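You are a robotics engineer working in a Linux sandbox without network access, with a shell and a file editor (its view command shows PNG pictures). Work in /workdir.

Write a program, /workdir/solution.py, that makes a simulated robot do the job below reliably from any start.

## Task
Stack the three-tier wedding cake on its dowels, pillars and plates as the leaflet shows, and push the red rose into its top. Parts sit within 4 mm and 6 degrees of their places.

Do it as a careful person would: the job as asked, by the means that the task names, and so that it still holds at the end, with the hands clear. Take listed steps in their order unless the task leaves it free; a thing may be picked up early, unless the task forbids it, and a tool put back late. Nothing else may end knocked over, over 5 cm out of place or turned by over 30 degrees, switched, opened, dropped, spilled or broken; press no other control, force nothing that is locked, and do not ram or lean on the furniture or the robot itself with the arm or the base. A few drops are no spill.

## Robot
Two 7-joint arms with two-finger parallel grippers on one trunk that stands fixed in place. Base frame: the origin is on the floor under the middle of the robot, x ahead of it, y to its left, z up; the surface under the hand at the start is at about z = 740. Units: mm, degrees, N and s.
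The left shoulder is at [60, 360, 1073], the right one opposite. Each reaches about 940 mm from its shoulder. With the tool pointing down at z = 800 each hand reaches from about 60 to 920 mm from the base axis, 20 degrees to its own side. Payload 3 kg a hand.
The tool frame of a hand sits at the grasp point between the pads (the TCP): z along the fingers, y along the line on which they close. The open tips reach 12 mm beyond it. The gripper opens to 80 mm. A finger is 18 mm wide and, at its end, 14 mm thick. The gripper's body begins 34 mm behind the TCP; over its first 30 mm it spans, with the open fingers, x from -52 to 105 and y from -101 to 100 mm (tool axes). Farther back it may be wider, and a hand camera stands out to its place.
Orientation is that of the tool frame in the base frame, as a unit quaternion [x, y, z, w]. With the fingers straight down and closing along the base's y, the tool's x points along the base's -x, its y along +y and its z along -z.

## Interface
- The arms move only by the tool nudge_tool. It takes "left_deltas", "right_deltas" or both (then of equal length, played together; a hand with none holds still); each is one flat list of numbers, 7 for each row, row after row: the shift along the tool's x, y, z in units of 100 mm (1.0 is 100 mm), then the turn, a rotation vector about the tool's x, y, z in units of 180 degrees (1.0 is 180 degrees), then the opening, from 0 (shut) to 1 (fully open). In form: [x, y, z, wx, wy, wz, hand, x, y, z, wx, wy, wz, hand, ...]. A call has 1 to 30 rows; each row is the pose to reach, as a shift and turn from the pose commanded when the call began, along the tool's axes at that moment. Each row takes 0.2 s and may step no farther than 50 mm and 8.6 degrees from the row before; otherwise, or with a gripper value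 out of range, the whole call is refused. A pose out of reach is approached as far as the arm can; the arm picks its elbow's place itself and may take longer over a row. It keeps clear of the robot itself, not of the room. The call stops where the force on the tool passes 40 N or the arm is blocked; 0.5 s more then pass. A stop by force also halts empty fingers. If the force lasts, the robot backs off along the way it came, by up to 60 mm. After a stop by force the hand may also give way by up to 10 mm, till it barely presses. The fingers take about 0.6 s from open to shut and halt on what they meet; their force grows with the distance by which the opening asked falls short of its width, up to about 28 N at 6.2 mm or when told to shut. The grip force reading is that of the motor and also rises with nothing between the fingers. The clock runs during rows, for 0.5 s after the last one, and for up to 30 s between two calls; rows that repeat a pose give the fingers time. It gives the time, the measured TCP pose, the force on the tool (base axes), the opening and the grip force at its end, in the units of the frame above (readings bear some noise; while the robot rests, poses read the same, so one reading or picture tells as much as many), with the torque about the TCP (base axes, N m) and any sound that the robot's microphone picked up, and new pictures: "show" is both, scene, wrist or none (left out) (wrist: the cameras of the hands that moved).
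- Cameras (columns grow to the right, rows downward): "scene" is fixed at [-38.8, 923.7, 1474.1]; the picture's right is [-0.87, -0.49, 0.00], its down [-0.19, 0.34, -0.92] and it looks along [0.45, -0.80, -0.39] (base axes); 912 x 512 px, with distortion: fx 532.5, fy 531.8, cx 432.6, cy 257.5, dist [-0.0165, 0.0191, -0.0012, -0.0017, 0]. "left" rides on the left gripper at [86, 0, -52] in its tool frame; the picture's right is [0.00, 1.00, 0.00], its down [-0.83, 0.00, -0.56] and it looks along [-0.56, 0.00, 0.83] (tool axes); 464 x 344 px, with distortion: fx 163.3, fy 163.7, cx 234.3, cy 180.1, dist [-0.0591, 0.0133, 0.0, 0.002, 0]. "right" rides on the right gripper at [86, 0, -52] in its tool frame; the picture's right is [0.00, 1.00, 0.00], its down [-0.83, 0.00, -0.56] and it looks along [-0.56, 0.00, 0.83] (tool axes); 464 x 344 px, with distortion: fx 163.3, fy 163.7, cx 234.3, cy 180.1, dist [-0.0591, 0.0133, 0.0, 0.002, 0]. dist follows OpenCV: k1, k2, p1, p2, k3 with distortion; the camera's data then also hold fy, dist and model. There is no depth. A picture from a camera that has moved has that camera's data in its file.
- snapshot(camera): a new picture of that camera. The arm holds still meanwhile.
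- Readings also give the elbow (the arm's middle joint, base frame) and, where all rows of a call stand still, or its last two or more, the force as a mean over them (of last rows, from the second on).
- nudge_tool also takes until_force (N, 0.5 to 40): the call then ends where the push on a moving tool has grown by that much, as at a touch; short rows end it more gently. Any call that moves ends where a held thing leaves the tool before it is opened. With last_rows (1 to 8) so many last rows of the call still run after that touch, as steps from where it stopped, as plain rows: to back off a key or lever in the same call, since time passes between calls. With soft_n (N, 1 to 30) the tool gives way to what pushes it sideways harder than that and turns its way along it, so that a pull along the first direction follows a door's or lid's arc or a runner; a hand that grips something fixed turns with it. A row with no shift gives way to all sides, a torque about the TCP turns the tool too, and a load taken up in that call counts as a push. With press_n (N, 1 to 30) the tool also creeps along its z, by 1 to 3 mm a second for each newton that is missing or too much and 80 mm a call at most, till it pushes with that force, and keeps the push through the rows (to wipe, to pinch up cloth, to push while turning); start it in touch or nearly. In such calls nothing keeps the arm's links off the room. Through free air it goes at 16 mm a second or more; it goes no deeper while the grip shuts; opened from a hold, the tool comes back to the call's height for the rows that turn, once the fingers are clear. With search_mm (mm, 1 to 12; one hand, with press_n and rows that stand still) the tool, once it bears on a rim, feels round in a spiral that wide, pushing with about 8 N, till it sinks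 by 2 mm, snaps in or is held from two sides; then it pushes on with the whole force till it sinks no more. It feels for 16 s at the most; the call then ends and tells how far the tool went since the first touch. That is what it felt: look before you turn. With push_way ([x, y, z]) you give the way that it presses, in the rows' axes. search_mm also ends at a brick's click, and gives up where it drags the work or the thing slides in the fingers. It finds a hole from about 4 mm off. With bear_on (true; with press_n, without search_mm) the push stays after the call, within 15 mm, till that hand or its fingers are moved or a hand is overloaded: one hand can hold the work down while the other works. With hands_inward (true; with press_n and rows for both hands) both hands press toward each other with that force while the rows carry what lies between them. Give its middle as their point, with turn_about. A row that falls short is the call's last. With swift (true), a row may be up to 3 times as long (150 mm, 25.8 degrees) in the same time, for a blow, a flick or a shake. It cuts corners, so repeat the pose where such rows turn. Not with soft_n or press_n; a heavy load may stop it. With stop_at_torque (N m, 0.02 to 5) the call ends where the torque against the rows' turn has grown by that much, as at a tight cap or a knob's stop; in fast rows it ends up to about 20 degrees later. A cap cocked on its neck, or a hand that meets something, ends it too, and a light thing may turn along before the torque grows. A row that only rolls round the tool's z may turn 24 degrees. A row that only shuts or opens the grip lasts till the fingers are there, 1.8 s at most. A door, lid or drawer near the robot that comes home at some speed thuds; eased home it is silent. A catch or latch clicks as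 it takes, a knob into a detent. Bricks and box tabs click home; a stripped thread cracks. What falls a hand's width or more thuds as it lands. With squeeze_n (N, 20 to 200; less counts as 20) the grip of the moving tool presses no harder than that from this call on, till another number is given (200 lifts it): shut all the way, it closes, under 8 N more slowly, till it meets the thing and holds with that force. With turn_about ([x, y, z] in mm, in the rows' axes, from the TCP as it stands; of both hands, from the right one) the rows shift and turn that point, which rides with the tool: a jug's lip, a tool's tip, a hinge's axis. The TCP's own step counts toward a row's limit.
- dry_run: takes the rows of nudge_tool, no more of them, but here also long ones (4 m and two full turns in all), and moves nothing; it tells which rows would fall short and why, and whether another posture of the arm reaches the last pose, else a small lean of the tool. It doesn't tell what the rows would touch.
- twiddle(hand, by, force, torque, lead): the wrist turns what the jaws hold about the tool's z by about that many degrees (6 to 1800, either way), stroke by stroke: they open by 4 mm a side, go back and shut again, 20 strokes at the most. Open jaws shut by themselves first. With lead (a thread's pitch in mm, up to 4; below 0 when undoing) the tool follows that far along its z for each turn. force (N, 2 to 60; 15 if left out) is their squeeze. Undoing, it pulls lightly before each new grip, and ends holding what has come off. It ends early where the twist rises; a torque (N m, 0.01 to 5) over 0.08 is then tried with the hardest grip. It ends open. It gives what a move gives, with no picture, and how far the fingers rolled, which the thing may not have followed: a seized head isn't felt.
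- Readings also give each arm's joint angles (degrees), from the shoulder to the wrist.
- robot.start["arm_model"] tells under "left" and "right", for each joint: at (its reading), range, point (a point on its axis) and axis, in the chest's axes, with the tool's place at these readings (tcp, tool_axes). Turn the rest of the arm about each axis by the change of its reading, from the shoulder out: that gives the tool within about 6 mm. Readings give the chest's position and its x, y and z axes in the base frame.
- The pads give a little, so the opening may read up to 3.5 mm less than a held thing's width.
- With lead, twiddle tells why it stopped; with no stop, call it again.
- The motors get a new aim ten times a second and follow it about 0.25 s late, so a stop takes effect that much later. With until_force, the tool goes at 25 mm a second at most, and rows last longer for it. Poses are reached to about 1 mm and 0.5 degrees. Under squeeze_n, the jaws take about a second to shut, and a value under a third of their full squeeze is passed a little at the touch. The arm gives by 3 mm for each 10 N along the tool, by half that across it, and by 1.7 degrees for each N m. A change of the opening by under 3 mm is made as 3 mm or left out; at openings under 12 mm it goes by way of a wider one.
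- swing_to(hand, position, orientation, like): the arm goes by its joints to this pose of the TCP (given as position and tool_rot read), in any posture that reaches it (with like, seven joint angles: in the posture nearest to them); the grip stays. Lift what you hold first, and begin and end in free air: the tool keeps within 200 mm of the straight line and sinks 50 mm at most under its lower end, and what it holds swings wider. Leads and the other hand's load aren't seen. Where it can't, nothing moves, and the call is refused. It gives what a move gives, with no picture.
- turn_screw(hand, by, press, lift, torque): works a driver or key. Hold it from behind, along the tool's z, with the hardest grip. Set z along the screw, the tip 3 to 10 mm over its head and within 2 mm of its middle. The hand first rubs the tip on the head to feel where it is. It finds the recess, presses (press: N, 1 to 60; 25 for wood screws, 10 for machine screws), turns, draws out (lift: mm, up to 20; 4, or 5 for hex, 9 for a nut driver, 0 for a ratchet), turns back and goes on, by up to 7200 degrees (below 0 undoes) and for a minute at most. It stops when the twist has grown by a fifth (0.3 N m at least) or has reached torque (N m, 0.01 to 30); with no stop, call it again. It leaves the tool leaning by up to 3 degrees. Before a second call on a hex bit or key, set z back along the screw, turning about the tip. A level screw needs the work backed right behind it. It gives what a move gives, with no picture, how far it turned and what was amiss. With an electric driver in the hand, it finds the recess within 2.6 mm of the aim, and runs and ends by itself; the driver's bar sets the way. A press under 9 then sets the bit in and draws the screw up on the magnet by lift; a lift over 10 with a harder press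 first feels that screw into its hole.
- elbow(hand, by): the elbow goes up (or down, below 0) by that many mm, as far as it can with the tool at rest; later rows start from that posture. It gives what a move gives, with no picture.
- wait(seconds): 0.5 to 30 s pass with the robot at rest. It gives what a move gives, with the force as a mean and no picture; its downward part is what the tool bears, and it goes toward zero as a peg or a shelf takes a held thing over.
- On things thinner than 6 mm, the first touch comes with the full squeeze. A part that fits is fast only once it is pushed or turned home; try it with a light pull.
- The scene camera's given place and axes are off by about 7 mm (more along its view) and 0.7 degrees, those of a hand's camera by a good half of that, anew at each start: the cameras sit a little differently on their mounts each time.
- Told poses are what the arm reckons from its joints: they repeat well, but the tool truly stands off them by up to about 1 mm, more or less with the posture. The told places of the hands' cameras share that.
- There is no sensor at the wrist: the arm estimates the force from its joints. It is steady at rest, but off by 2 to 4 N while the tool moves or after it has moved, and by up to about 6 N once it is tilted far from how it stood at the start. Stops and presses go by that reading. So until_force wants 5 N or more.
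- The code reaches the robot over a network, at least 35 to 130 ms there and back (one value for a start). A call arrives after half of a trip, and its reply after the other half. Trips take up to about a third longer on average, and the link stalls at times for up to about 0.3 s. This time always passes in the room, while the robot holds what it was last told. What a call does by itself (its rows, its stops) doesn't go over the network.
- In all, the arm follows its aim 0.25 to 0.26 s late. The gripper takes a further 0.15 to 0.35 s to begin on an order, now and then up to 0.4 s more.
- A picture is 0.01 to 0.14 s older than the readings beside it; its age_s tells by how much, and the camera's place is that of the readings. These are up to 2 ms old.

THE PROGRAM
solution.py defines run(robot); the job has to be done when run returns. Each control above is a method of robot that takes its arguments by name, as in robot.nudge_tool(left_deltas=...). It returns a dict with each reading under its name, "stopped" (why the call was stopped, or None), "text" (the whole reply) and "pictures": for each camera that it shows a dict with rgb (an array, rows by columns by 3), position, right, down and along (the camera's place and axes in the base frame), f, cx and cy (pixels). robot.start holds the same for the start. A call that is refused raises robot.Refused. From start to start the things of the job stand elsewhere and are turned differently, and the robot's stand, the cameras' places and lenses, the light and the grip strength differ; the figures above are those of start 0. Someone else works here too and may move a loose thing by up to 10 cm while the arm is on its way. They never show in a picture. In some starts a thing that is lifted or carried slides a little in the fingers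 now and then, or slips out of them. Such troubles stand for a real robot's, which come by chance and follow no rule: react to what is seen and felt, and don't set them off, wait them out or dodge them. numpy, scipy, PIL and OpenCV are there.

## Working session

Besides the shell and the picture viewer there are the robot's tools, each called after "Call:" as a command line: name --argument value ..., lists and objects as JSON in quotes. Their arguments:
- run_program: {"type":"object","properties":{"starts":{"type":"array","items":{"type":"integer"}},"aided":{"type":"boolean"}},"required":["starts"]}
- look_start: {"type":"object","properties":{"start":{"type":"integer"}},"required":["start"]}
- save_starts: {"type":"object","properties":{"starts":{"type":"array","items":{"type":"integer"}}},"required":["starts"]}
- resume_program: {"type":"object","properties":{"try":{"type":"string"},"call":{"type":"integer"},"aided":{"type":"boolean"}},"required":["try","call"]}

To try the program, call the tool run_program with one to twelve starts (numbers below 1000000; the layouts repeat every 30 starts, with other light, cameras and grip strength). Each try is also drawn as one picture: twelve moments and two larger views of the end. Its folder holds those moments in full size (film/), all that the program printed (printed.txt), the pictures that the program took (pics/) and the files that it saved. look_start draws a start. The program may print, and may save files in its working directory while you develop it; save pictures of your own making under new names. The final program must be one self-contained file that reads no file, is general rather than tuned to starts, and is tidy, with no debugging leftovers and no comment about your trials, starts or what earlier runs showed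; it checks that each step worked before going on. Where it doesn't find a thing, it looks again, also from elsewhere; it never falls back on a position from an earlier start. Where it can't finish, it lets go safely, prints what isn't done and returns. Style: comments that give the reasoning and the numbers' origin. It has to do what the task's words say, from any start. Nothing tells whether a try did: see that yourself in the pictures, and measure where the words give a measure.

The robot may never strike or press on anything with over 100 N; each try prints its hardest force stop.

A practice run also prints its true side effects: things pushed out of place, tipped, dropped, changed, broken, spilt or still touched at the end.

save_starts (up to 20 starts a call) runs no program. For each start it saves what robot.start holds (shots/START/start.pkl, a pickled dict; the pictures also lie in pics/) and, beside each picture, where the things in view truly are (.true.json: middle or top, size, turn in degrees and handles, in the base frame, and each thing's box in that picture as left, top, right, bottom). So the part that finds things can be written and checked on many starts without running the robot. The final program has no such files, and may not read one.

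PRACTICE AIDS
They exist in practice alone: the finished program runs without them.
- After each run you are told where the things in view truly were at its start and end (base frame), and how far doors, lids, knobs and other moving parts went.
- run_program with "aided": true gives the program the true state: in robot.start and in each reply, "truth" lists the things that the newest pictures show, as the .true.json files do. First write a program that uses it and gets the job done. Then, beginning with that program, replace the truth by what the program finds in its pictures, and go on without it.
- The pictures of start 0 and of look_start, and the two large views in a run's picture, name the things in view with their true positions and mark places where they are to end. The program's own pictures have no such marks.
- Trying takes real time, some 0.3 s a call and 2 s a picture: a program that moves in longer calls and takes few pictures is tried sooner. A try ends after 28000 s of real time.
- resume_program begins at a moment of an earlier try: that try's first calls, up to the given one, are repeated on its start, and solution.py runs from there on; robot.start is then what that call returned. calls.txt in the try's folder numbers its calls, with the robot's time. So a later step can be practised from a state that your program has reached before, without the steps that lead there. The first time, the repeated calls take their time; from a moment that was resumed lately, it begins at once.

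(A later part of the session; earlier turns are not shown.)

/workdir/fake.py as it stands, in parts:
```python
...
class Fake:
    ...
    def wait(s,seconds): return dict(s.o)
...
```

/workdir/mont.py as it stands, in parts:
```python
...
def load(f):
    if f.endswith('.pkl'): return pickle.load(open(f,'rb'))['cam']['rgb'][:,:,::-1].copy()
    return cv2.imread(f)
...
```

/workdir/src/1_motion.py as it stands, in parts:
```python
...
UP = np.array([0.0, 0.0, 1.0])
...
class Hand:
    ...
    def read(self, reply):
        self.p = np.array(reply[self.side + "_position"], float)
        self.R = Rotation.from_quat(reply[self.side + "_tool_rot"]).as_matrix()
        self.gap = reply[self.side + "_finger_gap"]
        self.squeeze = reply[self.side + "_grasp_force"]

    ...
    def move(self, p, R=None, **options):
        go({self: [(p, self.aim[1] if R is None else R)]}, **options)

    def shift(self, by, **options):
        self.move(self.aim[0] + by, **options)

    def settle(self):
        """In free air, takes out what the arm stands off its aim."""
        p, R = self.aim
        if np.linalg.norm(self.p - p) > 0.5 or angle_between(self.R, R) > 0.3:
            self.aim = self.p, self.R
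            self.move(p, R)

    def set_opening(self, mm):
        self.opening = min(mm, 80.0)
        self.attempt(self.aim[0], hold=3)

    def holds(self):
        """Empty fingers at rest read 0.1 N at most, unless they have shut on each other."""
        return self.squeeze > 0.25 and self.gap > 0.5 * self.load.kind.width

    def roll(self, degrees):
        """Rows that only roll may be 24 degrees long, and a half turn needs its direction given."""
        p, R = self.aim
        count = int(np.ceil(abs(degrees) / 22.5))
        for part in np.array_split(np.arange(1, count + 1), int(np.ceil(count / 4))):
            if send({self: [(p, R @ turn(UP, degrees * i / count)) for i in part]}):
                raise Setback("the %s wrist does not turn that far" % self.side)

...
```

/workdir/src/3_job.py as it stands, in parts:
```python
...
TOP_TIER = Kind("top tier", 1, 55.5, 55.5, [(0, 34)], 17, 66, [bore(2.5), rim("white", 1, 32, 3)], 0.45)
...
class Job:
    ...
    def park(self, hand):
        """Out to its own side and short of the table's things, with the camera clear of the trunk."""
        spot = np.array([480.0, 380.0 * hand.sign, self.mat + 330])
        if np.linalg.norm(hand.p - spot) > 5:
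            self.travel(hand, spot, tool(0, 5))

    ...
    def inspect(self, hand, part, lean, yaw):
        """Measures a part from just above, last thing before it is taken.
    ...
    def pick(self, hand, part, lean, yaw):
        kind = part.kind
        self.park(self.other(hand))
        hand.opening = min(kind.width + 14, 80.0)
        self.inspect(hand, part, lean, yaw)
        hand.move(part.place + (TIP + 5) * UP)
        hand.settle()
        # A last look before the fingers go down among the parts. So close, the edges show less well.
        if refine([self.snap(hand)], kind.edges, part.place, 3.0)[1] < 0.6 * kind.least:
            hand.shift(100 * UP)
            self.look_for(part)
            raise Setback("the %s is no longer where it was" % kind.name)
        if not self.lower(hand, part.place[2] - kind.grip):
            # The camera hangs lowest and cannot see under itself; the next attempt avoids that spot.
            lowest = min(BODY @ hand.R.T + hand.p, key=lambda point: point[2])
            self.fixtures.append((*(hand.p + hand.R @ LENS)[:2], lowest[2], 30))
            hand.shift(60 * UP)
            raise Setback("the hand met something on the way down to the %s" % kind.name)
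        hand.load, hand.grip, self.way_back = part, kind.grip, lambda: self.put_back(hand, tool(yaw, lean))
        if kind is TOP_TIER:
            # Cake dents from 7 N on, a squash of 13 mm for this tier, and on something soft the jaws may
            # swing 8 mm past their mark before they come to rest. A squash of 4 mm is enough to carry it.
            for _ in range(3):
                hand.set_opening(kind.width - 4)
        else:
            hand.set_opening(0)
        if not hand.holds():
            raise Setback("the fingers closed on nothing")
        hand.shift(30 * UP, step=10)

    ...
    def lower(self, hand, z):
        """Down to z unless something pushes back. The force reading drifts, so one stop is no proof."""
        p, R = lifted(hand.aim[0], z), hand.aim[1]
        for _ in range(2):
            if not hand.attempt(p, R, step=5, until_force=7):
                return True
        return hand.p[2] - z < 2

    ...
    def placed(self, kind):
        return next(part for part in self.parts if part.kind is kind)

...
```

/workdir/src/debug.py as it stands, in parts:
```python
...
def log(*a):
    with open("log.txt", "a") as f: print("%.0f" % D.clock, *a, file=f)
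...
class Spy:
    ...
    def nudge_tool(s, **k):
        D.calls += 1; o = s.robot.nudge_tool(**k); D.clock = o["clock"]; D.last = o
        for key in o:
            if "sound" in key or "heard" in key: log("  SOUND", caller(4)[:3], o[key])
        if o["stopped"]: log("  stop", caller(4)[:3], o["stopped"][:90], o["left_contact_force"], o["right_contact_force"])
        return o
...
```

```bash
cd /workdir; sed -n 400,900p src/3_job.py
```

```text
        return True

    def seat(self, hand, entry, seat, short=2.0):
        """Feels the load's underside in at the entry, lowers its top to the seat and lets go.

        The fits are loose, so the last millimetres ("short") can be left to the part's own weight.
        """
        part = hand.load
        kind, yaw, start = part.kind, bearing(hand.aim[1][:, 2]), hand.aim[0][2]
        depth = min(14.0, entry[2] + kind.length - seat[2] - short)
        for along, across in FEEL:
            hand.move(lifted(entry + (along - SAG) * heading(yaw) + across * heading(yaw + 90), start), step=10)
            hand.settle()
            if self.feel_down(hand, entry[2] + kind.length - hand.grip - depth):
                break
            # If the cake has not given by 4 mm at least, the part has slid down in the fingers.
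            hand.grip = min(hand.grip, entry[2] + kind.length - hand.p[2] - 4)
            start = entry[2] + kind.length - hand.grip + 5
            hand.move(lifted(hand.aim[0], start))
        else:
            raise Setback("the %s does not go in" % kind.name)
        if not hand.holds():
            raise Setback("the %s slipped out" % kind.name)
        binds = not self.lower(hand, seat[2] - hand.grip + short)
        if binds:
            # Held a little askew, a part binds. Between slack fingers it rights itself and slides on.
            hand.set_opening(kind.width + 3)
        part.place, part.loose = seat, False
        self.release(hand)
        if binds:
            self.press_home(hand, part)

    def release(self, hand):
        """Opens and rises to where the camera sees the whole part."""
        kind = hand.load.kind
        hand.load = self.way_back = None
        hand.set_opening(kind.width + 10)
        hand.attempt(hand.aim[0] + (hand.grip + 50 + 0.5 * kind.radius) * UP, step=20)

    def press_home(self, hand, part):
        """Shut fingers come down to where the part's top belongs, so they touch it only if it stands proud."""
        above, opening = hand.aim[0], hand.opening
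        hand.set_opening(0)
        self.lower(hand, part.place[2] + TIP + 0.5)
        hand.attempt(above, step=20)
        hand.set_opening(opening)

    def put_back(self, hand, R):
        """Returns the load to where it was taken; if it is lost, looks for it."""
        part, lost_at, held = hand.load, hand.p, hand.holds()
        if held:
            self.travel(hand, part.place + (RACK + SLIDE - hand.grip) * UP, R)
            hand.settle()
            self.lower(hand, part.place[2] - hand.grip + 1)
        self.release(hand)
        if not held:
            self.look_for(part, lost_at)

    def confirm(self, hand, part, edges, place, least):
        """Checks that a part is at its seat; if not, presses it home and looks again, also from the sides."""
        def shows(view):
            seen, fit = refine([view], edges, place, 4.0)
            return fit > least and apart(seen, place) < 4

        view, (p, R) = self.snap(hand), hand.aim
        if shows(view):
            return view
        self.press_home(hand, part)
        yaw = bearing(R[:, 2])
        sides = [self.within_reach(hand, p + 50 * side * heading(yaw + 90), tool(yaw - 15 * side, 30)) for side in (1, -1)]
        views = list(filter(shows, [self.snap(hand)] + [self.look(hand, *pose) for pose in sides]))
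        # A part that has toppled along the line of sight still looks upright from that one side.
        if len(views) >= 2:
            return views[0]
        # It may well be there, only askew, so the hands have to keep clear of the seat all the same.
        self.fixtures += part.posts()
        self.look_for(part)
        if self.missing(part.kind):
            raise GiveUp("the %s is neither at its place nor on the table" % part.kind.name)
        raise Setback("the %s did not stay at its place" % part.kind.name)

    # -------------------------------------------------------------------------------------- steps

    def fit_dowel_or_pillar(self, tier, kind, index):
        if tier.filled.get(index) is kind:
            return
        holes = tier.kind.holes
        entry, top = (0, holes.stick_out) if kind is holes.dowel else (holes.stick_out, kind.length)
        at = tier.holes()[index]
        part, hand, lean, first, yaw = self.plan(kind, tier.place + at + top * UP)
        self.pick(hand, part, lean, first)
        self.carry(hand, tier.place + at + entry * UP, tool(yaw, lean))
        self.measure_tier(tier, self.snap(hand))
        self.seat(hand, tier.place + at + entry * UP, tier.place + at + top * UP)
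        view = self.confirm(hand, part, tier.edges_at(index, kind), tier.place, 0.65)
        tier.filled[index] = kind
        self.measure_tier(tier, view)

    def fit_all(self, tier, role):
        """The farthest hole first, so that the camera and the palm never pass over what is done."""
        tier = self.tiers[tier.name]
        kind = getattr(tier.kind.holes, role)
        stock = np.mean([part.place for part in self.parts if part.kind is kind] or [tier.place], 0)
        for index in np.argsort(-apart(tier.place + tier.holes(), self.nearest(stock).shoulder)):
            self.persist(self.fit_dowel_or_pillar, tier, kind, index)

    def peg_yaw(self, view, holes, tips):
        """The turn of the pegs whose tips hang around this point, and its support."""
        yaws = np.arange(0, 360 / holes.count, 0.5)
        places = grid(tips - 2 * UP, (1.5, 1.5, 4.5), 1.5)
        fits = [support(view, [flanks("white", -1, 0.75 * holes.bore, (-8, -3), at) for at in ring(holes.count, holes.ring, yaw)],
                        places, 0.0, 0.6).max() for yaw in yaws]
        return yaws[np.argmax(fits)], max(fits)

    def fit_plate(self, tier):
        """The pegs do not show from above, so the other hand watches while this one turns them in line."""
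        tier = self.tiers[tier.name]
        holes, kind = tier.kind.holes, tier.kind.holes.plate
        entry = tier.place + holes.pillar.length * UP
        seat = entry + (PLATE + BOSS) * UP
        part, hand, lean, first, yaw = self.plan(kind, seat, turning=0.2)
        self.pick(hand, part, lean, first)
        self.carry(hand, entry, tool(yaw, lean))
        watcher, period = self.other(hand), 360 / holes.count
        self.watch(watcher, entry + (HOVER + 5) * UP)
        for _ in range(5):
            pegs, fit = self.peg_yaw(self.snap(watcher), holes, entry + HOVER * UP)
            # Where pegs hide each other, a small turn shows them better.
            error = wrap(tier.yaw - pegs, period) if fit > 0.25 else 15
            yaw += error if abs(error) < 5 else wrap(yaw + error - hand.natural_yaw(seat), period) + hand.natural_yaw(seat) - yaw
            hand.move(hand.aim[0], tool(yaw, lean))
            if abs(error) < 1.6:
                break
        else:
            raise Setback("the pegs of the %s cannot be made out" % kind.name)
        self.seat(hand, entry, seat)
        self.confirm(hand, part, kind.edges, seat, 0.2)

    def placed(self, kind):
        return next(part for part in self.parts if part.kind is kind)

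    def fork_pose(self, hand, middle, depth, twist=0.0, aside=0.0):
        """The hand with its fingertips "depth" inside the board's rim and their upper edge at middle's height.

        The hand is upturned, so that its camera is above the fingers and out of the table's way.
        """
        yaw, lean = np.add(FORK[hand.side], (twist, 0))
        R = tool(yaw, lean, 180)
        return middle + (depth - half_chord(MIDDLE_TIER)) * heading(yaw) + aside * heading(yaw + 90) - R @ [9, 0, 12], R

    def fork(self, middles, shift, depth, step, twist=0.0):
        """Both hands to where their sloping fingers bear the board's rim, shifted from these places."""
        slopes = {hand: np.tan(np.radians(FORK[hand.side][1])) for hand in self.hands}
        go({hand: [self.fork_pose(hand, middle + shift - depth / slopes[hand] * UP, depth, twist)]
            for hand, middle in middles.items()}, step=step)

    def enter_fork(self, tier, plate):
        """Turns both hands over beside the tier; returns where each one's camera has the board's middle."""
        self.park(self.right)
        self.way_back, middles = self.leave_fork, {}
        for hand in self.hands:
            yaw, lean = FORK[hand.side]
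            hand.opening = FORK_GAP
            p, R = self.fork_pose(hand, tier.place + 40 * UP, -15)
            # The camera sweeps round with the roll, so it is done high up and away from the tier.
            self.travel(hand, lifted(p - 65 * heading(yaw), self.mat + 270), tool(yaw, lean))
            hand.roll(-180 * hand.sign)
            if hand is self.left:
                # This hand sets the board's place, and it measures both ends of the way with the same errors.
                view = self.look(hand, *self.fork_pose(hand, plate.place + 60 * UP, -15))
                place, fit = refine([view], LARGE_PLATE.edges, plate.place, 4.0)
                if fit < 0.8 * LARGE_PLATE.least:
                    self.let_go()
                    self.look_for_tier(self.tiers[BOTTOM_TIER.name])
                    raise Setback("the large plate is no longer where it was")
                plate.place = place
            self.measure_tier(tier, self.look(hand, p, R))
            middles[hand] = tier.place - MIDDLE_TIER.length * UP
        return middles

    def carry_on_fork(self, tier, middles, way):
        """Slides the fingers under the board, which overhangs its stand, and brings it over the boss."""
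        trail = []

        def stage(*move):
            trail.append(move)
            self.fork(middles, *move)

        def retrace():
            while trail:
                self.fork(middles, *trail.pop())
            self.leave_fork()

        # Each stage: the board's shift, the fingers' depth under its rim, and the length of a row.
        self.way_back = retrace
        stage(23 * UP, -6, 25)
        stage(-7 * UP, -6, 8)
        stage(0 * UP, 8, 4)
        stage(14 * UP, 9, 3)
        # From this close the holes are out of view, but the board's rim shows well against the mat.
        if refine([self.snap(self.left)], BOARD, tier.place + 12 * UP, 3.0)[1] < 0.6:
            raise Setback("the middle tier does not ride on the fingers")
        # At 41 mm over the plate the fingertips pass its rim with room to spare; at 23 mm the socket is
        # just above the boss.
        stage(78 * UP, 9, 10)
        stage((way[2] + 41) * UP, 9, 15)
        stage(way + 41 * UP, 9, 15)
        stage(way + 23 * UP, 9, 5, FORK_TWIST)
        self.way_back = self.leave_fork

    def slip_off_fork(self, seats):
        """One hand after the other backs out, 1.5 mm over the plate, and the board slides down its fingers.

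        The right hand goes first, so that the left holds the board in place while the boss enters. The
        right also edges aside, which offsets the push of its slanting fingers across the left's line.
        """
        overhang = half_chord(LARGE_PLATE) - half_chord(MIDDLE_TIER)
        for hand in (self.right, self.left):
            lean = np.radians(FORK[hand.side][1])
            for depth, step in ((7, 1.5), (5, 1.5), (3, 1.5), (1, 1.5), (-3, 1.5), (-20, 8)):
                # The finger, 18 mm wide, stands on its lower edge over the plate or leans over its rim.
                rise = 1.5 + min(18 * np.sin(lean), (overhang + max(depth, -3)) * np.tan(lean))
                aside = min(3.0, 0.5 * (9 - depth)) if hand is self.right else 0.0
                hand.attempt(*self.fork_pose(hand, seats[hand] + rise * UP, depth, FORK_TWIST, aside), step=step, hold=2)
        play({hand: [self.fork_pose(hand, seat + 125 * UP, -40)] for hand, seat in seats.items()})

    def leave_fork(self):
        """Turns the hands back, high up on their own sides, where the wrists have the range for it."""
        for hand in self.hands:
            if (hand.R @ LENS)[2] > 60:
                spot = np.array([640.0, 200.0 * hand.sign, self.mat + 340])
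                self.travel(hand, spot, tool(0.8 * FORK[hand.side][0], 46, 180))
                hand.roll(180 * hand.sign)
            self.park(hand)
        self.way_back = None

    def sits(self, tier, views):
        """Whether a view shows the tier's holes where they belong; if so, takes its place and turn from it."""
        for view in views:
            seen = hole_pattern(view, tier.kind.holes, tier.place[2])
            if seen and apart(seen[0], tier.place) < 4:
                tier.place, tier.yaw = seen
                return True
        return False

    def fit_middle_tier(self):
        tier, plate = self.tiers[MIDDLE_TIER.name], self.placed(LARGE_PLATE)
        if not tier.loose:
            return
        middles = self.enter_fork(tier, plate)
        way = plate.place - BOSS * UP - middles[self.left]
        self.carry_on_fork(tier, middles, way)
        self.slip_off_fork({hand: middle + way for hand, middle in middles.items()})
        tier.place, tier.loose = middles[self.left] + way + MIDDLE_TIER.length * UP, False
        views = [self.snap(hand) for hand in self.hands]
        self.leave_fork()
        if not self.sits(tier, views) and not self.sits(tier, self.around(self.left, tier.place)):
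            raise GiveUp("the middle tier does not sit on its boss")

    def fit_top_tier(self):
        plate = self.placed(SMALL_PLATE)
        seat = plate.place + (TOP_TIER.length - BOSS) * UP
        part, hand, lean, first, yaw = self.plan(TOP_TIER, seat, turning=0.2)
        self.pick(hand, part, lean, first)
        self.carry(hand, plate.place, tool(yaw, lean))
        # So light a grip gives way before a touch is felt, so the picture has to tell of a slide.
        tops = grid(hand.p + (TOP_TIER.grip - 5) * UP, (0, 0, SLIDE), 0.5)
        fits = support(self.snap(hand), RIBBON, tops, 3.0)
        if fits.max() < 0.25:
            raise Setback("the top tier does not show in the fingers")
        hand.grip = tops[fits.argmax(), 2] - hand.p[2]
        self.seat(hand, plate.place, seat)
        self.confirm(hand, part, TOP_TIER.edges[:1], seat, 0.5)

    def fit_rose(self):
        tier = self.placed(TOP_TIER)
        part, hand, lean, first, yaw = self.plan(ROSE, tier.place + ROSE_HEAD * UP)
        self.pick(hand, part, lean, first)
        self.carry(hand, tier.place, tool(yaw, lean))
        self.watch(self.other(hand), tier.place + HOVER * UP)
        views = [self.snap(self.other(hand)), self.snap(hand)]
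        hole, fit = refine(views[1:], TOP_TIER.edges[:1], tier.place)
        if fit < 0.4:
            raise Setback("the hole in the top tier does not show")
        # The round head lets the stem tip in the fingers, and the hole forgives only 1.5 mm.
        held = hand.p + ROSE.grip * UP
        stem, _ = refine(views, ROSE_STEM, held, 5.0)
        entry = hole - (stem - held) * all(support(view, ROSE_STEM, stem[None]) > 0.35 for view in views)
        # The head is pushed 2 mm beyond its seat, to which the tier yields with about 1 N.
        self.seat(hand, entry, hole + ROSE_HEAD * UP, short=-2.0)
        self.confirm(hand, part, ROSE.edges, hole + ROSE_HEAD * UP, 0.3)

    def persist(self, step, *args):
        for _ in range(5):
            try:
                self.let_go()
                return step(*args)
            except (Setback, self.robot.Refused) as trouble:
                print("Setback: %s" % trouble)
        raise GiveUp("five attempts failed")

    def let_go(self):
        if self.way_back:
            self.way_back()

    def stand_back(self):
        """Sets down whatever is held and takes both hands away from the cake."""
        for action, *args in ((self.let_go,), (self.park, self.left), (self.park, self.right)):
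            try:
                action(*args)
            except (Setback, self.robot.Refused) as trouble:
                print("Setback: %s" % trouble)

    def steps(self):
        return [("survey of the table", self.persist, self.survey),
                ("long dowels", self.fit_all, BOTTOM_TIER, "dowel"),
                ("long pillars", self.fit_all, BOTTOM_TIER, "pillar"),
                ("large plate", self.persist, self.fit_plate, BOTTOM_TIER),
                ("middle tier", self.persist, self.fit_middle_tier),
                ("short dowels", self.fit_all, MIDDLE_TIER, "dowel"),
                ("short pillars", self.fit_all, MIDDLE_TIER, "pillar"),
                ("small plate", self.persist, self.fit_plate, MIDDLE_TIER),
                ("top tier", self.persist, self.fit_top_tier),
                ("rose", self.persist, self.fit_rose)]


def run(robot):
    job = Job(robot)
    steps = job.steps()
    for number, (name, step, *args) in enumerate(steps):
        try:
            step(*args)
        except Exception as trouble:  # whatever it is, the hands still have to come clear
            print("Gave up: %s. Not done: %s." % (trouble, ", ".join(name for name, *_ in steps[number:])))
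            break
        print("Done: %s" % name)
    job.stand_back()
```

```bash
cd /workdir; cat build.sh lg.sh x7.py; cat src/debug.py
```

```text
#!/bin/bash
# build.sh            -> final program;  build.sh dev [extra.py] -> with harness
cd /workdir; cat src/1_motion.py src/2_vision.py src/3_job.py > solution.py
if [ "$1" = dev ]; then cat src/debug.py $2 >> solution.py; fi
python3 -m py_compile solution.py && wc -l solution.py
#!/bin/bash
grep -v '^[0-9]* spot' runs/$1*/log.txt | sed 's/np.float64//g; s/array//g; s/ T\[bottom.*//; s/ cake / /; s/separator //; s/the force on the tool changed by as much as was asked;[a-z ]*/FORCE /; s/; the commanded pose is now the//'"; s/'play', //; s/'attempt', //; s/stopped in //" | cut -c1-190
_i2 = Job.__init__
def _init2(self, robot):
    global FEEL
    _i2(self, robot)
    if int(robot.start["left_position"][0] * 10) % 2 == 0:
        FEEL = [(5, 0), (0, -4)] + FEEL; _print("INJECT misses")
Job.__init__ = _init2


# ===== development harness =====
import pickle, sys, time, copy, traceback
np.set_printoptions(suppress=True, precision=1, linewidth=220)
A = np.array
class D: grip0 = 0; n = 0; clock = 0; truth = None; calls = 0; job = None; last = None
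def log(*a):
    with open("log.txt", "a") as f: print("%.0f" % D.clock, *a, file=f)
def caller(k=2):
    f = sys._getframe(k); names = []
    while f and len(names) < 4:
        if f.f_code.co_name not in ("look", "<listcomp>", "wrapped", "<lambda>", "<genexpr>"): names.append(f.f_code.co_name)
        f = f.f_back
    return names
def true_near(p, r=45):
    ts = [t for t in D.truth or [] if apart(A(t["centre"]), p) < r and abs(t["foot_top_z"][1] - p[2]) < 25]
    ts.sort(key=lambda t: apart(A(t["centre"]), p) + abs(t["foot_top_z"][1] - p[2]))
    return ts and "T[%s %s y%.0f t%d z%s]" % (ts[0]["name"], A(ts[0]["centre"][:2]), ts[0]["yaw"], ts[0]["tilt"], A(ts[0]["foot_top_z"])) or ""
class Spy:
    def __init__(s, robot): s.robot, s.start, s.Refused = robot, robot.start, robot.Refused
    def __getattr__(s, k): return getattr(s.robot, k)
    def nudge_tool(s, **k):
        D.calls += 1; o = s.robot.nudge_tool(**k); D.clock = o["clock"]; D.last = o
        for key in o:
            if "sound" in key or "heard" in key: log("  SOUND", caller(4)[:3], o[key])
        if o["stopped"]: log("  stop", caller(4)[:3], o["stopped"][:90], o["left_contact_force"], o["right_contact_force"])
        return o
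    def snapshot(s, camera):
        D.calls += 1; o = s.robot.snapshot(camera=camera); D.truth = o.get("truth"); D.n += 1
        if camera != "scene":
            h = D.job.left if camera == "left" else D.job.right
            for g in D.job.hands:
                if g.load and D.truth:
                    top = g.p + g.load.kind.grip * UP
                    ts = [t for t in D.truth if apart(A(t["centre"]), top) < 15 and abs(t["foot_top_z"][1] - top[2]) < 25]
                    if ts: log("    held", ts[0]["name"], "off", A([*ts[0]["centre"][:2], ts[0]["foot_top_z"][1]]) - top, "tilt", ts[0]["tilt"])
            name = "v%03d_%s" % (D.n, caller(3)[0])
            pickle.dump(dict(cam=o["pictures"][camera], o={camera + "_position": h.p, "mount": h.mount, "truth": D.truth, "gap": h.gap, "other": (D.job.other(h).p, D.job.other(h).R)}), open(name + ".pkl", "wb"))
        return o
_refine = refine
def refine(views, edges, near, *a, **k):
    p, fit = _refine(views, edges, near, *a, **k)
    log("  v%d" % D.n, caller()[0], p, "d", p - near, "fit %.2f" % fit, true_near(p + edges[0].at * (caller()[0] == "confirm") - UP * min(0, edges[0].drops.min()) * (caller()[0] == "confirm")))
    return p, fit
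_send = send
def send(paths, **k):
    r = _send(paths, **k)
    if r and "fell short" in r:
        log("  SHORT", caller()[:4], [(h.p, h.p - p[-1][0], round(angle_between(h.R, p[-1][1]), 1), q(h)) for h, p in paths.items()], D.last["text"][:300].split("clock")[0])
    return r
_calibrate = calibrate
def calibrate(hand, views, tiers):
    ok = _calibrate(hand, views, tiers); log("calib", hand.side, ok, hand.mount, [(t.place, round(t.yaw, 1)) for t in tiers]); return ok
def spy(name, show):
    f = getattr(Job, name)
    def wrapped(self, *a, **k):
        r = f(self, *a, **k); s = show(self, r, *a)
        if s: log(s)
        return r
    setattr(Job, name, wrapped)
def q(h): return A(D.last[h.side + "_joint angles"]).round().astype(int)
spy("plan", lambda s, r, *a: "plan %s %s %s lean %d yaws %.0f %.0f call %d" % (r[0].kind.name, r[0].place, r[1].side, *r[2:], D.calls))
spy("pick", lambda s, r, h, *a: setattr(D, "grip0", h.grip) or "  picked gap %.1f F %.1f q %s" % (h.gap, h.squeeze, q(h)))
spy("carry", lambda s, r, h, *a: "  carried %s gap %.1f F %.1f q %s" % (h.p, h.gap, h.squeeze, q(h)))
spy("feel_down", lambda s, r, h, z: not r and "  felt at %s lag %.1f goal %.1f" % (h.p, h.p[2] - h.aim[0][2], z))
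spy("lower", lambda s, r, h, z: not r and "  lower stopped at %s goal %.1f" % (h.p, z))
spy("press_home", lambda s, r, h, p: "  pressed home " + p.kind.name)
spy("release", lambda s, r, h: abs(h.grip - D.grip0) > 0.01 and "  grip was %.1f" % h.grip)
spy("peg_yaw", lambda s, r, *a: "  v%d pegs %.1f fit %.2f %s" % (D.n, *r, true_near(a[2] + 30 * UP)))
spy("spot", lambda s, r, k, *a: "spot %s missing %d %s" % (k.name, s.missing(k), [p.place[:2].round().tolist() for p in s.parts if p.kind is k]))
_print = print
def print(*a, **k):
    _print(*a, **k)
    if "file" not in k: log("PRINT", *a, "call", D.calls)
def save_state(job, name):
    st = dict(mat=job.mat, fixtures=job.fixtures, far=job.far, mounts=[h.mount for h in job.hands], calls=D.calls,
              parts=[(p.kind.name, p.place, p.yaw, p.loose, {i: k.name for i, k in p.filled.items()}) for p in job.parts])
    pickle.dump(st, open("state_%s.pkl" % name.replace(" ", "_"), "wb"))
def load_state(job, st):
    K = {k.name: k for k in LOOSE_KINDS + [BOTTOM_TIER, MIDDLE_TIER]}
    job.mat, job.fixtures, job.far = st["mat"], [f for f in st["fixtures"] if f[3] < 1000], st.get("far", 914)
    for h, m in zip(job.hands, st["mounts"]): h.mount = m; h.opening = min(80, h.gap)
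    for n, place, yaw, loose, filled in st["parts"]:
        p = Part(K[n], place, yaw); p.loose = loose; p.filled = {i: K[k] for i, k in filled.items()}; job.parts.append(p)
        if K[n].holes: job.tiers[n] = p
_Jinit = Job.__init__
def _init(self, robot):
    _Jinit(self, robot); D.job = self
    if STATE: load_state(self, STATE)
Job.__init__ = _init
_steps = Job.steps
def _dsteps(self):
    st = (CUSTOM(self) if CUSTOM else _steps(self))[FIRST:LAST]
    def wrap_step(name, f):
        def g(*a):
            try: f(*a)
            except Exception as e:
                if not isinstance(e, (GiveUp, Setback)): log(traceback.format_exc())
                raise
            save_state(self, name)
        return g
    return [(n, wrap_step(n, f), *a) for n, f, *a in st]
Job.steps = _dsteps
_run = run
STATE = CUSTOM = FIRST = LAST = None
def run(robot):
    if STATE:
        robot.start = {**robot.start, **robot.wait(seconds=0.5)}; D.calls = STATE["calls"] + 1
    t = time.process_time()
    try: _run(Spy(robot))
    except Exception: log(traceback.format_exc()); _print(traceback.format_exc()[-600:])
    log("end cpu %.0f calls %d pics %d" % (time.process_time() - t, D.calls, D.n))
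```

```bash
cd /workdir; for f in x5.py x6.py x8.py; do echo "== $f"; cat $f | cut -c1-200; done; grep -h "picked" runs/04[1-3]_*/log.txt | awk '$4>50' | cut -c1-40 | tr '\n' ';'
```

```text
== x5.py
STATE = pickle.load(open('/workdir/runs/032_start9/state_top_tier.pkl', 'rb'))
FIRST = 9
_fr = Job.fit_rose
def fit_rose(job):
    _fr(job); h = job.right
    def show():
        v = job.snap(job.left); log(true_near(A([797, 51, 1117])), true_near(A([797, 51, 1084])), refine([v], ROSE.edges, A([797, 51, 1114]), 1, 6))
    show(); h.set_opening(0); h.move(A([798, 52, 1140]))
    for i in range(10):
        h.shift(-2 * UP, step=2, hold=2); lag = h.p[2] - h.aim[0][2]; log(h.p, "%.1f" % lag, D.last["right_contact_force"])
        if lag > 2.5: break
    show(); h.shift(40 * UP); show()
Job.fit_rose = fit_rose
== x6.py
def exp(job):
    global TOP_TIER
    part = job.placed(TOP_TIER)
    grip = 16
    TOP_TIER = TOP_TIER._replace(grip=grip); part.kind = TOP_TIER
    hand, lean, yaw = job.left, 22, 22.5
    job.park(job.right)
    hand.opening = 80.0
    job.inspect(hand, part, lean, yaw)
    grasp = part.place - grip * UP
    hand.move(grasp + (grip + 20) * UP); hand.settle()
    log("lower", job.lower(hand, grasp[2]), hand.p)
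    job.snap(hand)
    def poll(n):
        r = []
        for _ in range(n):
            o = job.robot.dry_run(left_deltas=[0, 0, 0, 0, 0, 0, hand.opening / 80])
            if "left_finger_gap" not in o: o = job.robot.wait(seconds=0.5)
            r.append((o["clock"], o["left_finger_gap"], o["left_grasp_force"]))
        return r
    for mm, opt in [(63, {})] * 2 + [(61, {})] * 3 + [(61, dict(squeeze_n=20))] * 3 + [(57, dict(squeeze_n=20))] * 3:
        out = []
        hand.opening = mm; t = D.clock
        s = hand.attempt(hand.aim[0], hold=1, **opt)
        out.append((mm, opt, hand.gap, hand.squeeze, bool(s), round(D.clock - t, 1)))
        out.append([x[1:] for x in poll(4)])
        s = hand.attempt(hand.aim[0] + 15 * UP, step=10); out.append(("lift", hand.gap, hand.squeeze, bool(s)))
        job.snap(hand)
        hand.attempt(grasp, step=10)
        log(D.n, out)
        hand.set_opening(80)
        job.snap(hand)
    hand.shift(80 * UP)
def CUSTOM(job): return [("survey", job.persist, job.survey), ("exp", exp, job)]
== x8.py
def exp(job):
    part = job.placed(TOP_TIER)
    hand, lean, yaw = job.left, 22, 22.5
    job.park(job.right)
    hand.opening = 80.0
    job.inspect(hand, part, lean, yaw)
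    grasp = part.place - 17 * UP
    hand.move(grasp + 37 * UP); hand.settle()
    job.lower(hand, grasp[2])
    def poll(n):
        return round(float(np.mean([job.robot.wait(seconds=0.5)["left_grasp_force"] for _ in range(n)])), 1)
    for mm in (62, 63, 64, 65, 62, 61, 61, 61, 61, 62):
        gaps = []
        for _ in range(3):
            hand.set_opening(mm); gaps.append(hand.gap)
        f = poll(3)
        hand.attempt(hand.aim[0] + 12 * UP, step=10)
        for k in range(2):
            play({hand: [(grasp + 57 * UP, hand.aim[1]), (grasp + 12 * UP, hand.aim[1])]})
        v = job.snap(hand)
        tops = grid(hand.p + (TOP_TIER.grip - 5) * UP, (0, 0, SLIDE), 0.5)
        fits = support(v, RIBBON, tops, 3.0)
        log("EXP", mm, gaps, "F", f, "after", poll(3), "hang %.1f fit %.2f" % (tops[fits.argmax(), 2] - hand.p[2], fits.max()))
        hand.attempt(grasp, step=10) if tops[fits.argmax(), 2] - hand.p[2] > 13 else None
        hand.set_opening(80)
        hand.attempt(grasp, step=10)
    hand.shift(80 * UP)
def CUSTOM(job): return [("survey", job.persist, job.survey), ("exp", exp, job)]
722   picked gap 61.2 F 0.9 q [ 15  58  ;731   picked gap 61.2 F 1.9 q [ 11  58  ;701   picked gap 60.1 F 2.2 q [ 11  58  ;709   picked gap 61.6 F 1.6 q [ 12  58  ;747   picked gap 61.9 F 1.1 q [ 10  58  ;716   picked gap 62.3 F 1.5 q [  9  57  ;748   picked gap 62.2 F 1.0 q [ 7 57  2 ;719   picked gap 60.6 F 2.0 q [  4  58  ;718   picked gap 62.6 F 1.4 q [ 16  58 -;743   picked gap 62.0 F 1.8 q [ 7 58  2 ;1027   picked gap 62.4 F 1.8 q [ 1 58  3;1059   picked gap 62.2 F 1.4 q [ -3  57 ;1117   picked gap 62.3 F 1.3 q [ 7 58  2;774   picked gap 61.6 F 0.6 q [10 58 -2 ;804   picked gap 62.1 F 1.9 q [ 9 58 -1 ;1021   picked gap 62.3 F 1.5 q [ 7 57  2;1140   picked gap 62.0 F 2.0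 q [ 6 57  3;
```

```bash
cd /workdir; ./lg.sh 043_start33 | tail -60 | cut -c1-160; ls runs/043_start33 | tail -40 | tr '\n' ' '
```

```text
92   v12 shows [794.4  50.  842.4] d [-1.   0.6  0. ] fit 0.98
92   v12 measure_tier [795.9  49.1 841.7] d [ 0.5 -0.3 -0.6] fit 0.83
92 plan long dowel [ 630.  -162.   874.4] left lean 30 yaws -38 -22 call 60
96   v13 inspect [ 629.  -162.8  874.4] d [-1.  -0.8  0. ] fit 0.98 T[long dowel [ 630. -163.] y-90 t0 z[754. 874.]]
98   v14 pick [ 628.9 -162.3  874.4] d [-0.1  0.5  0. ] fit 0.98 T[long dowel [ 630. -163.] y-90 t0 z[754. 874.]]
103   picked gap 11.0 F 30.7 q [ 40  42   2  95 -14  13  16]
108   carried [832.8  12.5 970.5] gap 11.0 F 31.6 q [22 49  3 71 -6 31  5]
108     held long dowel off [ 1.2 -0.5 -1.5] tilt 0
108   v15 measure_tier [794.6  49.9 842.3] d [-1.3  0.9 -0. ] fit 0.49
127   stop ['lower'] row 6 (left hand): FORCE [-2.5, 0.3, -3.5] [-0.1, -0.4, -0.8]
128   stop ['lower'] row 3 (left hand): FORCE [-4.3, 1.1, -0.5] [0.1, -0.9, 0.1]
128   lower stopped at [835.5  10.8 921.1] goal 879.4
142   pressed home long dowel
142   v16 shows [794.7  49.8 842.4] d [ 0.1 -0.1  0. ] fit 0.98
142   v16 measure_tier [794.9  49.6 841.4] d [ 0.3 -0.3 -1. ] fit 0.49
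142 plan long dowel [ 630.  -213.   874.4] left lean 30 yaws -45 -22 call 94
145   v17 inspect [ 629.4 -211.   874.4] d [-0.6  2.   0. ] fit 0.98 T[long dowel [ 630. -211.] y-90 t0 z[754. 874.]]
148   v18 pick [ 628.7 -210.3  874.4] d [-0.6  0.7  0. ] fit 0.97 T[long dowel [ 630. -211.] y-90 t0 z[754. 874.]]
153   picked gap 11.0 F 31.2 q [ 39  48   7  85 -12  19   8]
157   carried [758.3  86.2 970.7] gap 11.0 F 31.0 q [ 17  30   5 102  -4  18   1]
157     held long dowel off [ 0.7 -0.2  0.3] tilt 0
157   v19 measure_tier [795.4  49.5 841.7] d [ 0.5 -0.1 -0.6] fit 0.98
168   felt at [762.6  84.7 952.2] lag 2.8 goal 938.4
180   felt at [756.2  82.9 944.4] lag 2.2 goal 942.2
199   grip was 6.2
199   v20 shows [794.   50.  842.4] d [-1.4  0.5  0. ] fit 0.99
199   v20 measure_tier [794.7  49.8 841.9] d [-0.7  0.4 -0.5] fit 0.98
199 plan long dowel [ 630.  -261.   874.4] right lean 30 yaws 15 30 call 136
205   v21 inspect [ 629.9 -259.6  874.4] d [-0.1  1.4  0. ] fit 0.97 T[long dowel [ 630. -259.] y-90 t0 z[754. 874.]]
207   v22 pick [ 629.1 -259.6  874.4] d [-0.7  0.   0. ] fit 0.98 T[long dowel [ 630. -259.] y-90 t0 z[754. 874.]]
212   picked gap 10.8 F 31.3 q [  2  18  12 138  30  -6 -32]
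217   carried [757.7  13.2 970.7] gap 10.8 F 31.3 q [29 37  0 90  4 22 -5]
217     held long dowel off [  0.3   0.8 -11.7] tilt 1
217   v23 measure_tier [794.4  49.  843. ] d [-0.3 -0.8  0.6] fit 0.95
223   felt at [761.2  15.  962.8] lag 1.4 goal 938.4
235   felt at [758.5   8.8 955.2] lag 1.4 goal 952.8
246   felt at [756.6  12.  955.6] lag 1.8 goal 952.8
257   felt at [758.1  12.6 955.3] lag 1.5 goal 952.8
267   felt at [755.1  10.8 955.3] lag 1.5 goal 952.8
278   felt at [755.7  13.8 955.6] lag 1.8 goal 952.8
288   felt at [757.8  10.5 955.5] lag 1.7 goal 952.8
300   felt at [759.7  14.3 955.8] lag 2.0 goal 952.8
312   felt at [753.9  10.5 954.7] lag 1.9 goal 952.8
325   felt at [756.9  15.  955.1] lag 2.3 goal 952.8
336   felt at [756.1   9.  955.4] lag 1.6 goal 952.8
346   felt at [760.1  11.4 958.1] lag 1.3 goal 952.8
358   felt at [754.   13.1 954.9] lag 1.1 goal 952.8
359 PRINT Setback: the long dowel does not go in call 259
365   stop ['lower'] row 8 (right hand): FORCE [-1.4, -0.9, -0.3] [-1.2, 1.1, 1.1]
366   stop ['lower'] row 3 (right hand): FORCE [-1.6, -0.3, -1.3] [-1.1, 1.3, 0.8]
366   lower stopped at [ 630.4 -259.   897.5] goal 879.8
369   grip was -4.4
369 plan long dowel [ 629.9 -259.6  874.4] right lean 30 yaws 15 30 call 265
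371   v24 inspect [ 629.7 -260.1  874.4] d [-0.1 -0.5  0. ] fit 0.27 
407 PRINT Setback: the long dowel is no longer where it was call 291
437 PRINT Setback: no long dowel is to be seen standing on the table call 309
466 PRINT Setback: no long dowel is to be seen standing on the table call 327
496 PRINT Setback: no long dowel is to be seen standing on the table call 345
496 PRINT Gave up: five attempts failed. Not done: long dowels, long pillars, large plate, middle tier, short dowels, short pillars, small plate, top tier, rose
499 end cpu 17 calls 346 pics 59
v020_confirm.pkl v021_inspect.pkl v022_pick.pkl v023_fit_dowel_or_pillar.pkl v024_inspect.pkl v025_around.pkl v026_around.pkl v027_around.pkl v028_tour.pkl v029_tour.pkl v030_tour.pkl v031_tour.pkl v032_tour.pkl v033_tour.pkl v034_tour.pkl v035_tour.pkl v036_tour.pkl v037_tour.pkl v038_tour.pkl v039_tour.pkl v040_tour.pkl v041_tour.pkl v042_tour.pkl v043_tour.pkl v044_tour.pkl v045_tour.pkl v046_tour.pkl v047_tour.pkl v048_tour.pkl v049_tour.pkl v050_tour.pkl v051_tour.pkl v052_tour.pkl v053_tour.pkl v054_tour.pkl v055_tour.pkl v056_tour.pkl v057_tour.pkl v058_tour.pkl v059_tour.pkl 
```

```bash
cd /workdir; cat > x9.py <<'EOF'
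def exp(job):
    part = job.placed(TOP_TIER)
    hand, lean, yaw = job.left, 22, 22.5
    job.park(job.right)
    hand.opening = 80.0
    job.inspect(hand, part, lean, yaw)
    grasp = part.place - 17 * UP
    hand.move(grasp + 37 * UP); hand.settle()
    job.lower(hand, grasp[2])
    for seq in [(64, 64, 64, 61, 61, 61)] * 6 + [(67, 67, 61, 61, 61)] * 6:
        gaps = []
        for mm in seq:
            hand.set_opening(mm); gaps.append(hand.gap)
        log("EXP", seq, gaps, hand.squeeze)
        hand.set_opening(80)
    for k in range(6):
        # a ramp within one call
        rows = [[0, 0, 0, 0, 0, 0, mm / 80] for mm in (70, 70, 67, 67, 67, 64, 64, 64, 61)]
        o = job.robot.nudge_tool(left_deltas=np.ravel(rows).tolist()); gaps = [o["left_finger_gap"]]
        hand.opening = 61
        for _ in range(2):
            hand.set_opening(61); gaps.append(hand.gap)
        log("EXP ramp", gaps, hand.squeeze)
        hand.set_opening(80)
    hand.shift(80 * UP)
def CUSTOM(job): return [("survey", job.persist, job.survey), ("exp", exp, job)]
EOF
./build.sh dev x9.py
```

```text
1343 solution.py
```

Call:
run_program --starts '[27,35]' --aided true

```text
start 27: the program ran to its end; ended at 193 s after 130 calls; force stops 0; side effects: none; picture: runs/045_start27/film.png
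truly, at the start (base frame, mm): bottom cake tier middle [795.0, 50.0, 796.0], turned -90.0 degrees; long cake dowel middle [630.0, -115.0, 814.0], turned -90.0 degrees; long cake pillar middle [697.0, -115.0, 780.0], turned -90.0 degrees; long cake dowel middle [630.0, -163.0, 814.0], turned -90.0 degrees; long cake pillar middle [697.0, -177.0, 780.0], turned -90.0 degrees; long cake dowel middle [630.0, -211.0, 814.0], turned -90.0 degrees; long cake pillar middle [697.0, -239.0, 780.0], turned -90.0 degrees; long cake dowel middle [630.0, -259.0, 814.0], turned -90.0 degrees; long cake pillar middle [697.0, -301.0, 780.0], turned -90.0 degrees; large separator plate middle [830.0, -255.0, 765.0], turned -90.0 degrees; middle cake tier middle [700.0, 320.0, 808.0], turned -90.0 degrees; short cake dowel middle [780.0, -115.0, 797.0], turned -90.0 degrees; short cake pillar middle [630.0, 110.0, 772.0], turned -90.0 degrees; short cake dowel middle [830.0, -115.0, 797.0], turned -90.0 degrees; short cake pillar middle [630.0, 50.0, 772.0], turned -90.0 degrees; short cake dowel middle [880.0, -115.0, 797.0], turned -90.0 degrees
truly, at the end (base frame, mm): bottom cake tier middle [795.0, 50.0, 796.0], turned -90.0 degrees; long cake dowel middle [630.0, -115.0, 814.0], turned -90.0 degrees; long cake pillar middle [697.0, -115.0, 780.0], turned -90.0 degrees; long cake dowel middle [630.0, -163.0, 814.0], turned -90.0 degrees; long cake pillar middle [697.0, -177.0, 780.0], turned -90.0 degrees; long cake dowel middle [630.0, -211.0, 814.0], turned -90.0 degrees; long cake pillar middle [697.0, -239.0, 780.0], turned -90.0 degrees; long cake dowel middle [630.0, -259.0, 814.0], turned -90.0 degrees; long cake pillar middle [697.0, -301.0, 780.0], turned -90.0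 degrees; large separator plate middle [830.0, -255.0, 765.0], turned -90.0 degrees; middle cake tier middle [700.0, 320.0, 808.0], turned -90.0 degrees; short cake dowel middle [780.0, -115.0, 797.0], turned -90.0 degrees; short cake pillar middle [630.0, 110.0, 772.0], turned -90.0 degrees; short cake dowel middle [830.0, -115.0, 797.0], turned -90.0 degrees; short cake pillar middle [630.0, 50.0, 772.0], turned -90.0 degrees; short cake dowel middle [880.0, -115.0, 797.0], turned -90.0 degrees
Done: survey
Done: exp

start 35: the program ran to its end; ended at 195 s after 130 calls; force stops 0; side effects: none; picture: runs/045_start35/film.png
truly, at the start (base frame, mm): bottom cake tier middle [795.0, 50.0, 796.0], turned -90.0 degrees; long cake dowel middle [630.0, -115.0, 814.0], turned -90.0 degrees; long cake pillar middle [697.0, -115.0, 780.0], turned -90.0 degrees; long cake dowel middle [630.0, -163.0, 814.0], turned -90.0 degrees; long cake pillar middle [697.0, -177.0, 780.0], turned -90.0 degrees; long cake dowel middle [630.0, -211.0, 814.0], turned -90.0 degrees; long cake pillar middle [697.0, -239.0, 780.0], turned -90.0 degrees; long cake dowel middle [630.0, -259.0, 814.0], turned -90.0 degrees; long cake pillar middle [697.0, -301.0, 780.0], turned -90.0 degrees; large separator plate middle [830.0, -255.0, 765.0], turned -90.0 degrees; middle cake tier middle [700.0, 320.0, 808.0], turned -90.0 degrees; short cake dowel middle [780.0, -115.0, 797.0], turned -90.0 degrees; short cake pillar middle [630.0, 110.0, 772.0], turned -90.0 degrees; short cake dowel middle [830.0, -115.0, 797.0], turned -90.0 degrees; short cake pillar middle [630.0, 50.0, 772.0], turned -90.0 degrees; short cake dowel middle [880.0, -115.0, 797.0], turned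 -90.0 degrees
truly, at the end (base frame, mm): bottom cake tier middle [795.0, 50.0, 796.0], turned -90.0 degrees; long cake dowel middle [630.0, -115.0, 814.0], turned -90.0 degrees; long cake pillar middle [697.0, -115.0, 780.0], turned -90.0 degrees; long cake dowel middle [630.0, -163.0, 814.0], turned -90.0 degrees; long cake pillar middle [697.0, -177.0, 780.0], turned -90.0 degrees; long cake dowel middle [630.0, -211.0, 814.0], turned -90.0 degrees; long cake pillar middle [697.0, -239.0, 780.0], turned -90.0 degrees; long cake dowel middle [630.0, -259.0, 814.0], turned -90.0 degrees; long cake pillar middle [697.0, -301.0, 780.0], turned -90.0 degrees; large separator plate middle [830.0, -255.0, 765.0], turned -90.0 degrees; middle cake tier middle [700.0, 320.0, 808.0], turned -90.0 degrees; short cake dowel middle [780.0, -115.0, 797.0], turned -90.0 degrees; short cake pillar middle [630.0, 110.0, 772.0], turned -90.0 degrees; short cake dowel middle [830.0, -115.0, 797.0], turned -90.0 degrees; short cake pillar middle [630.0, 50.0, 772.0], turned -90.0 degrees; short cake dowel middle [880.0, -115.0, 797.0], turned -90.0 degrees
Done: survey
Done: exp
```

```bash
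cd /workdir; grep -h EXP runs/045_*/log.txt | sed 's/(64, 64, 64, 61, 61, 61)/A/; s/(67, 67, 61, 61, 61)/B/' | cut -d' ' -f3- | tr -d ','
```

```text
A [62.6 62.4 62.4 54.6 61.1 61.1] 2.2
A [63.0 62.8 62.8 60.7 60.7 60.7] 2.0
A [63.8 63.8 63.8 54.6 60.9 61.3] 0.0
A [64.0 63.8 64.0 54.6 61.5 61.5] 1.7
A [57.3 63.8 63.8 61.3 61.7 61.7] 2.1
A [57.3 64.0 64.3 54.6 61.3 61.5] 2.4
B [67.2 67.2 58.2 61.1 61.1] 1.9
B [67.2 67.2 58.8 60.9 60.9] 2.0
B [67.0 67.0 60.7 60.7 60.7] 2.2
B [66.8 66.8 58.4 60.7 60.7] 2.2
B [66.8 66.8 60.3 60.5 60.5] 2.5
B [67.2 67.2 58.8 61.1 61.1] 2.2
ramp [57.1 60.7 60.9] 2.1
ramp [57.3 60.5 60.7] 1.6
ramp [62.6 60.5 60.5] 2.4
ramp [64.0 59.4 59.2] 3.0
ramp [62.8 54.6 61.3] 1.5
ramp [56.9 54.4 61.5] 1.9
A [63.0 63.0 63.0 60.7 60.5 60.5] 1.9
A [63.9 63.9 63.9 54.3 61.2 61.2] 2.0
A [64.4 64.4 64.4 59.3 61.2 61.0] 2.8
A [63.9 63.9 63.9 59.8 59.8 59.8] 2.4
A [63.9 63.9 63.9 59.8 59.6 59.6] 2.3
A [63.9 63.7 63.7 60.7 61.0 61.0] 1.4
B [66.9 66.9 59.1 60.7 61.2] 1.8
B [66.9 66.9 54.1 61.2 61.2] 1.8
B [66.9 66.9 61.6 60.7 61.2] 1.8
B [66.9 66.9 54.3 61.4 61.4] 1.1
B [66.9 66.9 54.3 60.5 61.0] 1.6
B [66.9 66.9 59.6 59.6 59.6] 2.1
ramp [54.1 61.0 61.0] 1.6
ramp [59.3 59.1 59.1] 2.3
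ramp [60.3 60.3 60.3] 2.6
ramp [59.3 67.2 61.2] 1.4
ramp [59.8 59.8 59.8] 2.1
ramp [59.1 58.9 61.0] 1.1
```

```bash
cd /workdir; python3 - <<'EOF'
import re
p='src/1_motion.py'; s=open(p).read()
old=s[s.index('    def holds(self):'):s.index('    def roll(self')]
new='''    def holds(self):
        """Empty fingers read 0.1 N, unless they have shut on each other; a light grip reads unsteadily."""
        for _ in range(3):
            if self.squeeze > 0.4:
                return self.gap > 0.5 * self.load.kind.width
            self.read(self.robot.wait(seconds=0.5))
        return False

'''
s=s.replace(old,new); open(p,'w').write(s)
p='src/3_job.py'; s=open(p).read()
old=s[s.index('            # Cake dents from 7 N on'):s.index('        else:\n            hand.set_opening(0)')]
new='''            # Cake dents from 7 N on, a squash of 16 mm for this tier, and on something soft the jaws may
            # swing 8 mm past their mark and take a while to come back. A squash of 5 mm carries it.
            for _ in range(4):
                hand.set_opening(kind.width - 5)
'''
s=s.replace(old,new); open(p,'w').write(s)
EOF
./build.sh dev
```

```text
1321 solution.py
```

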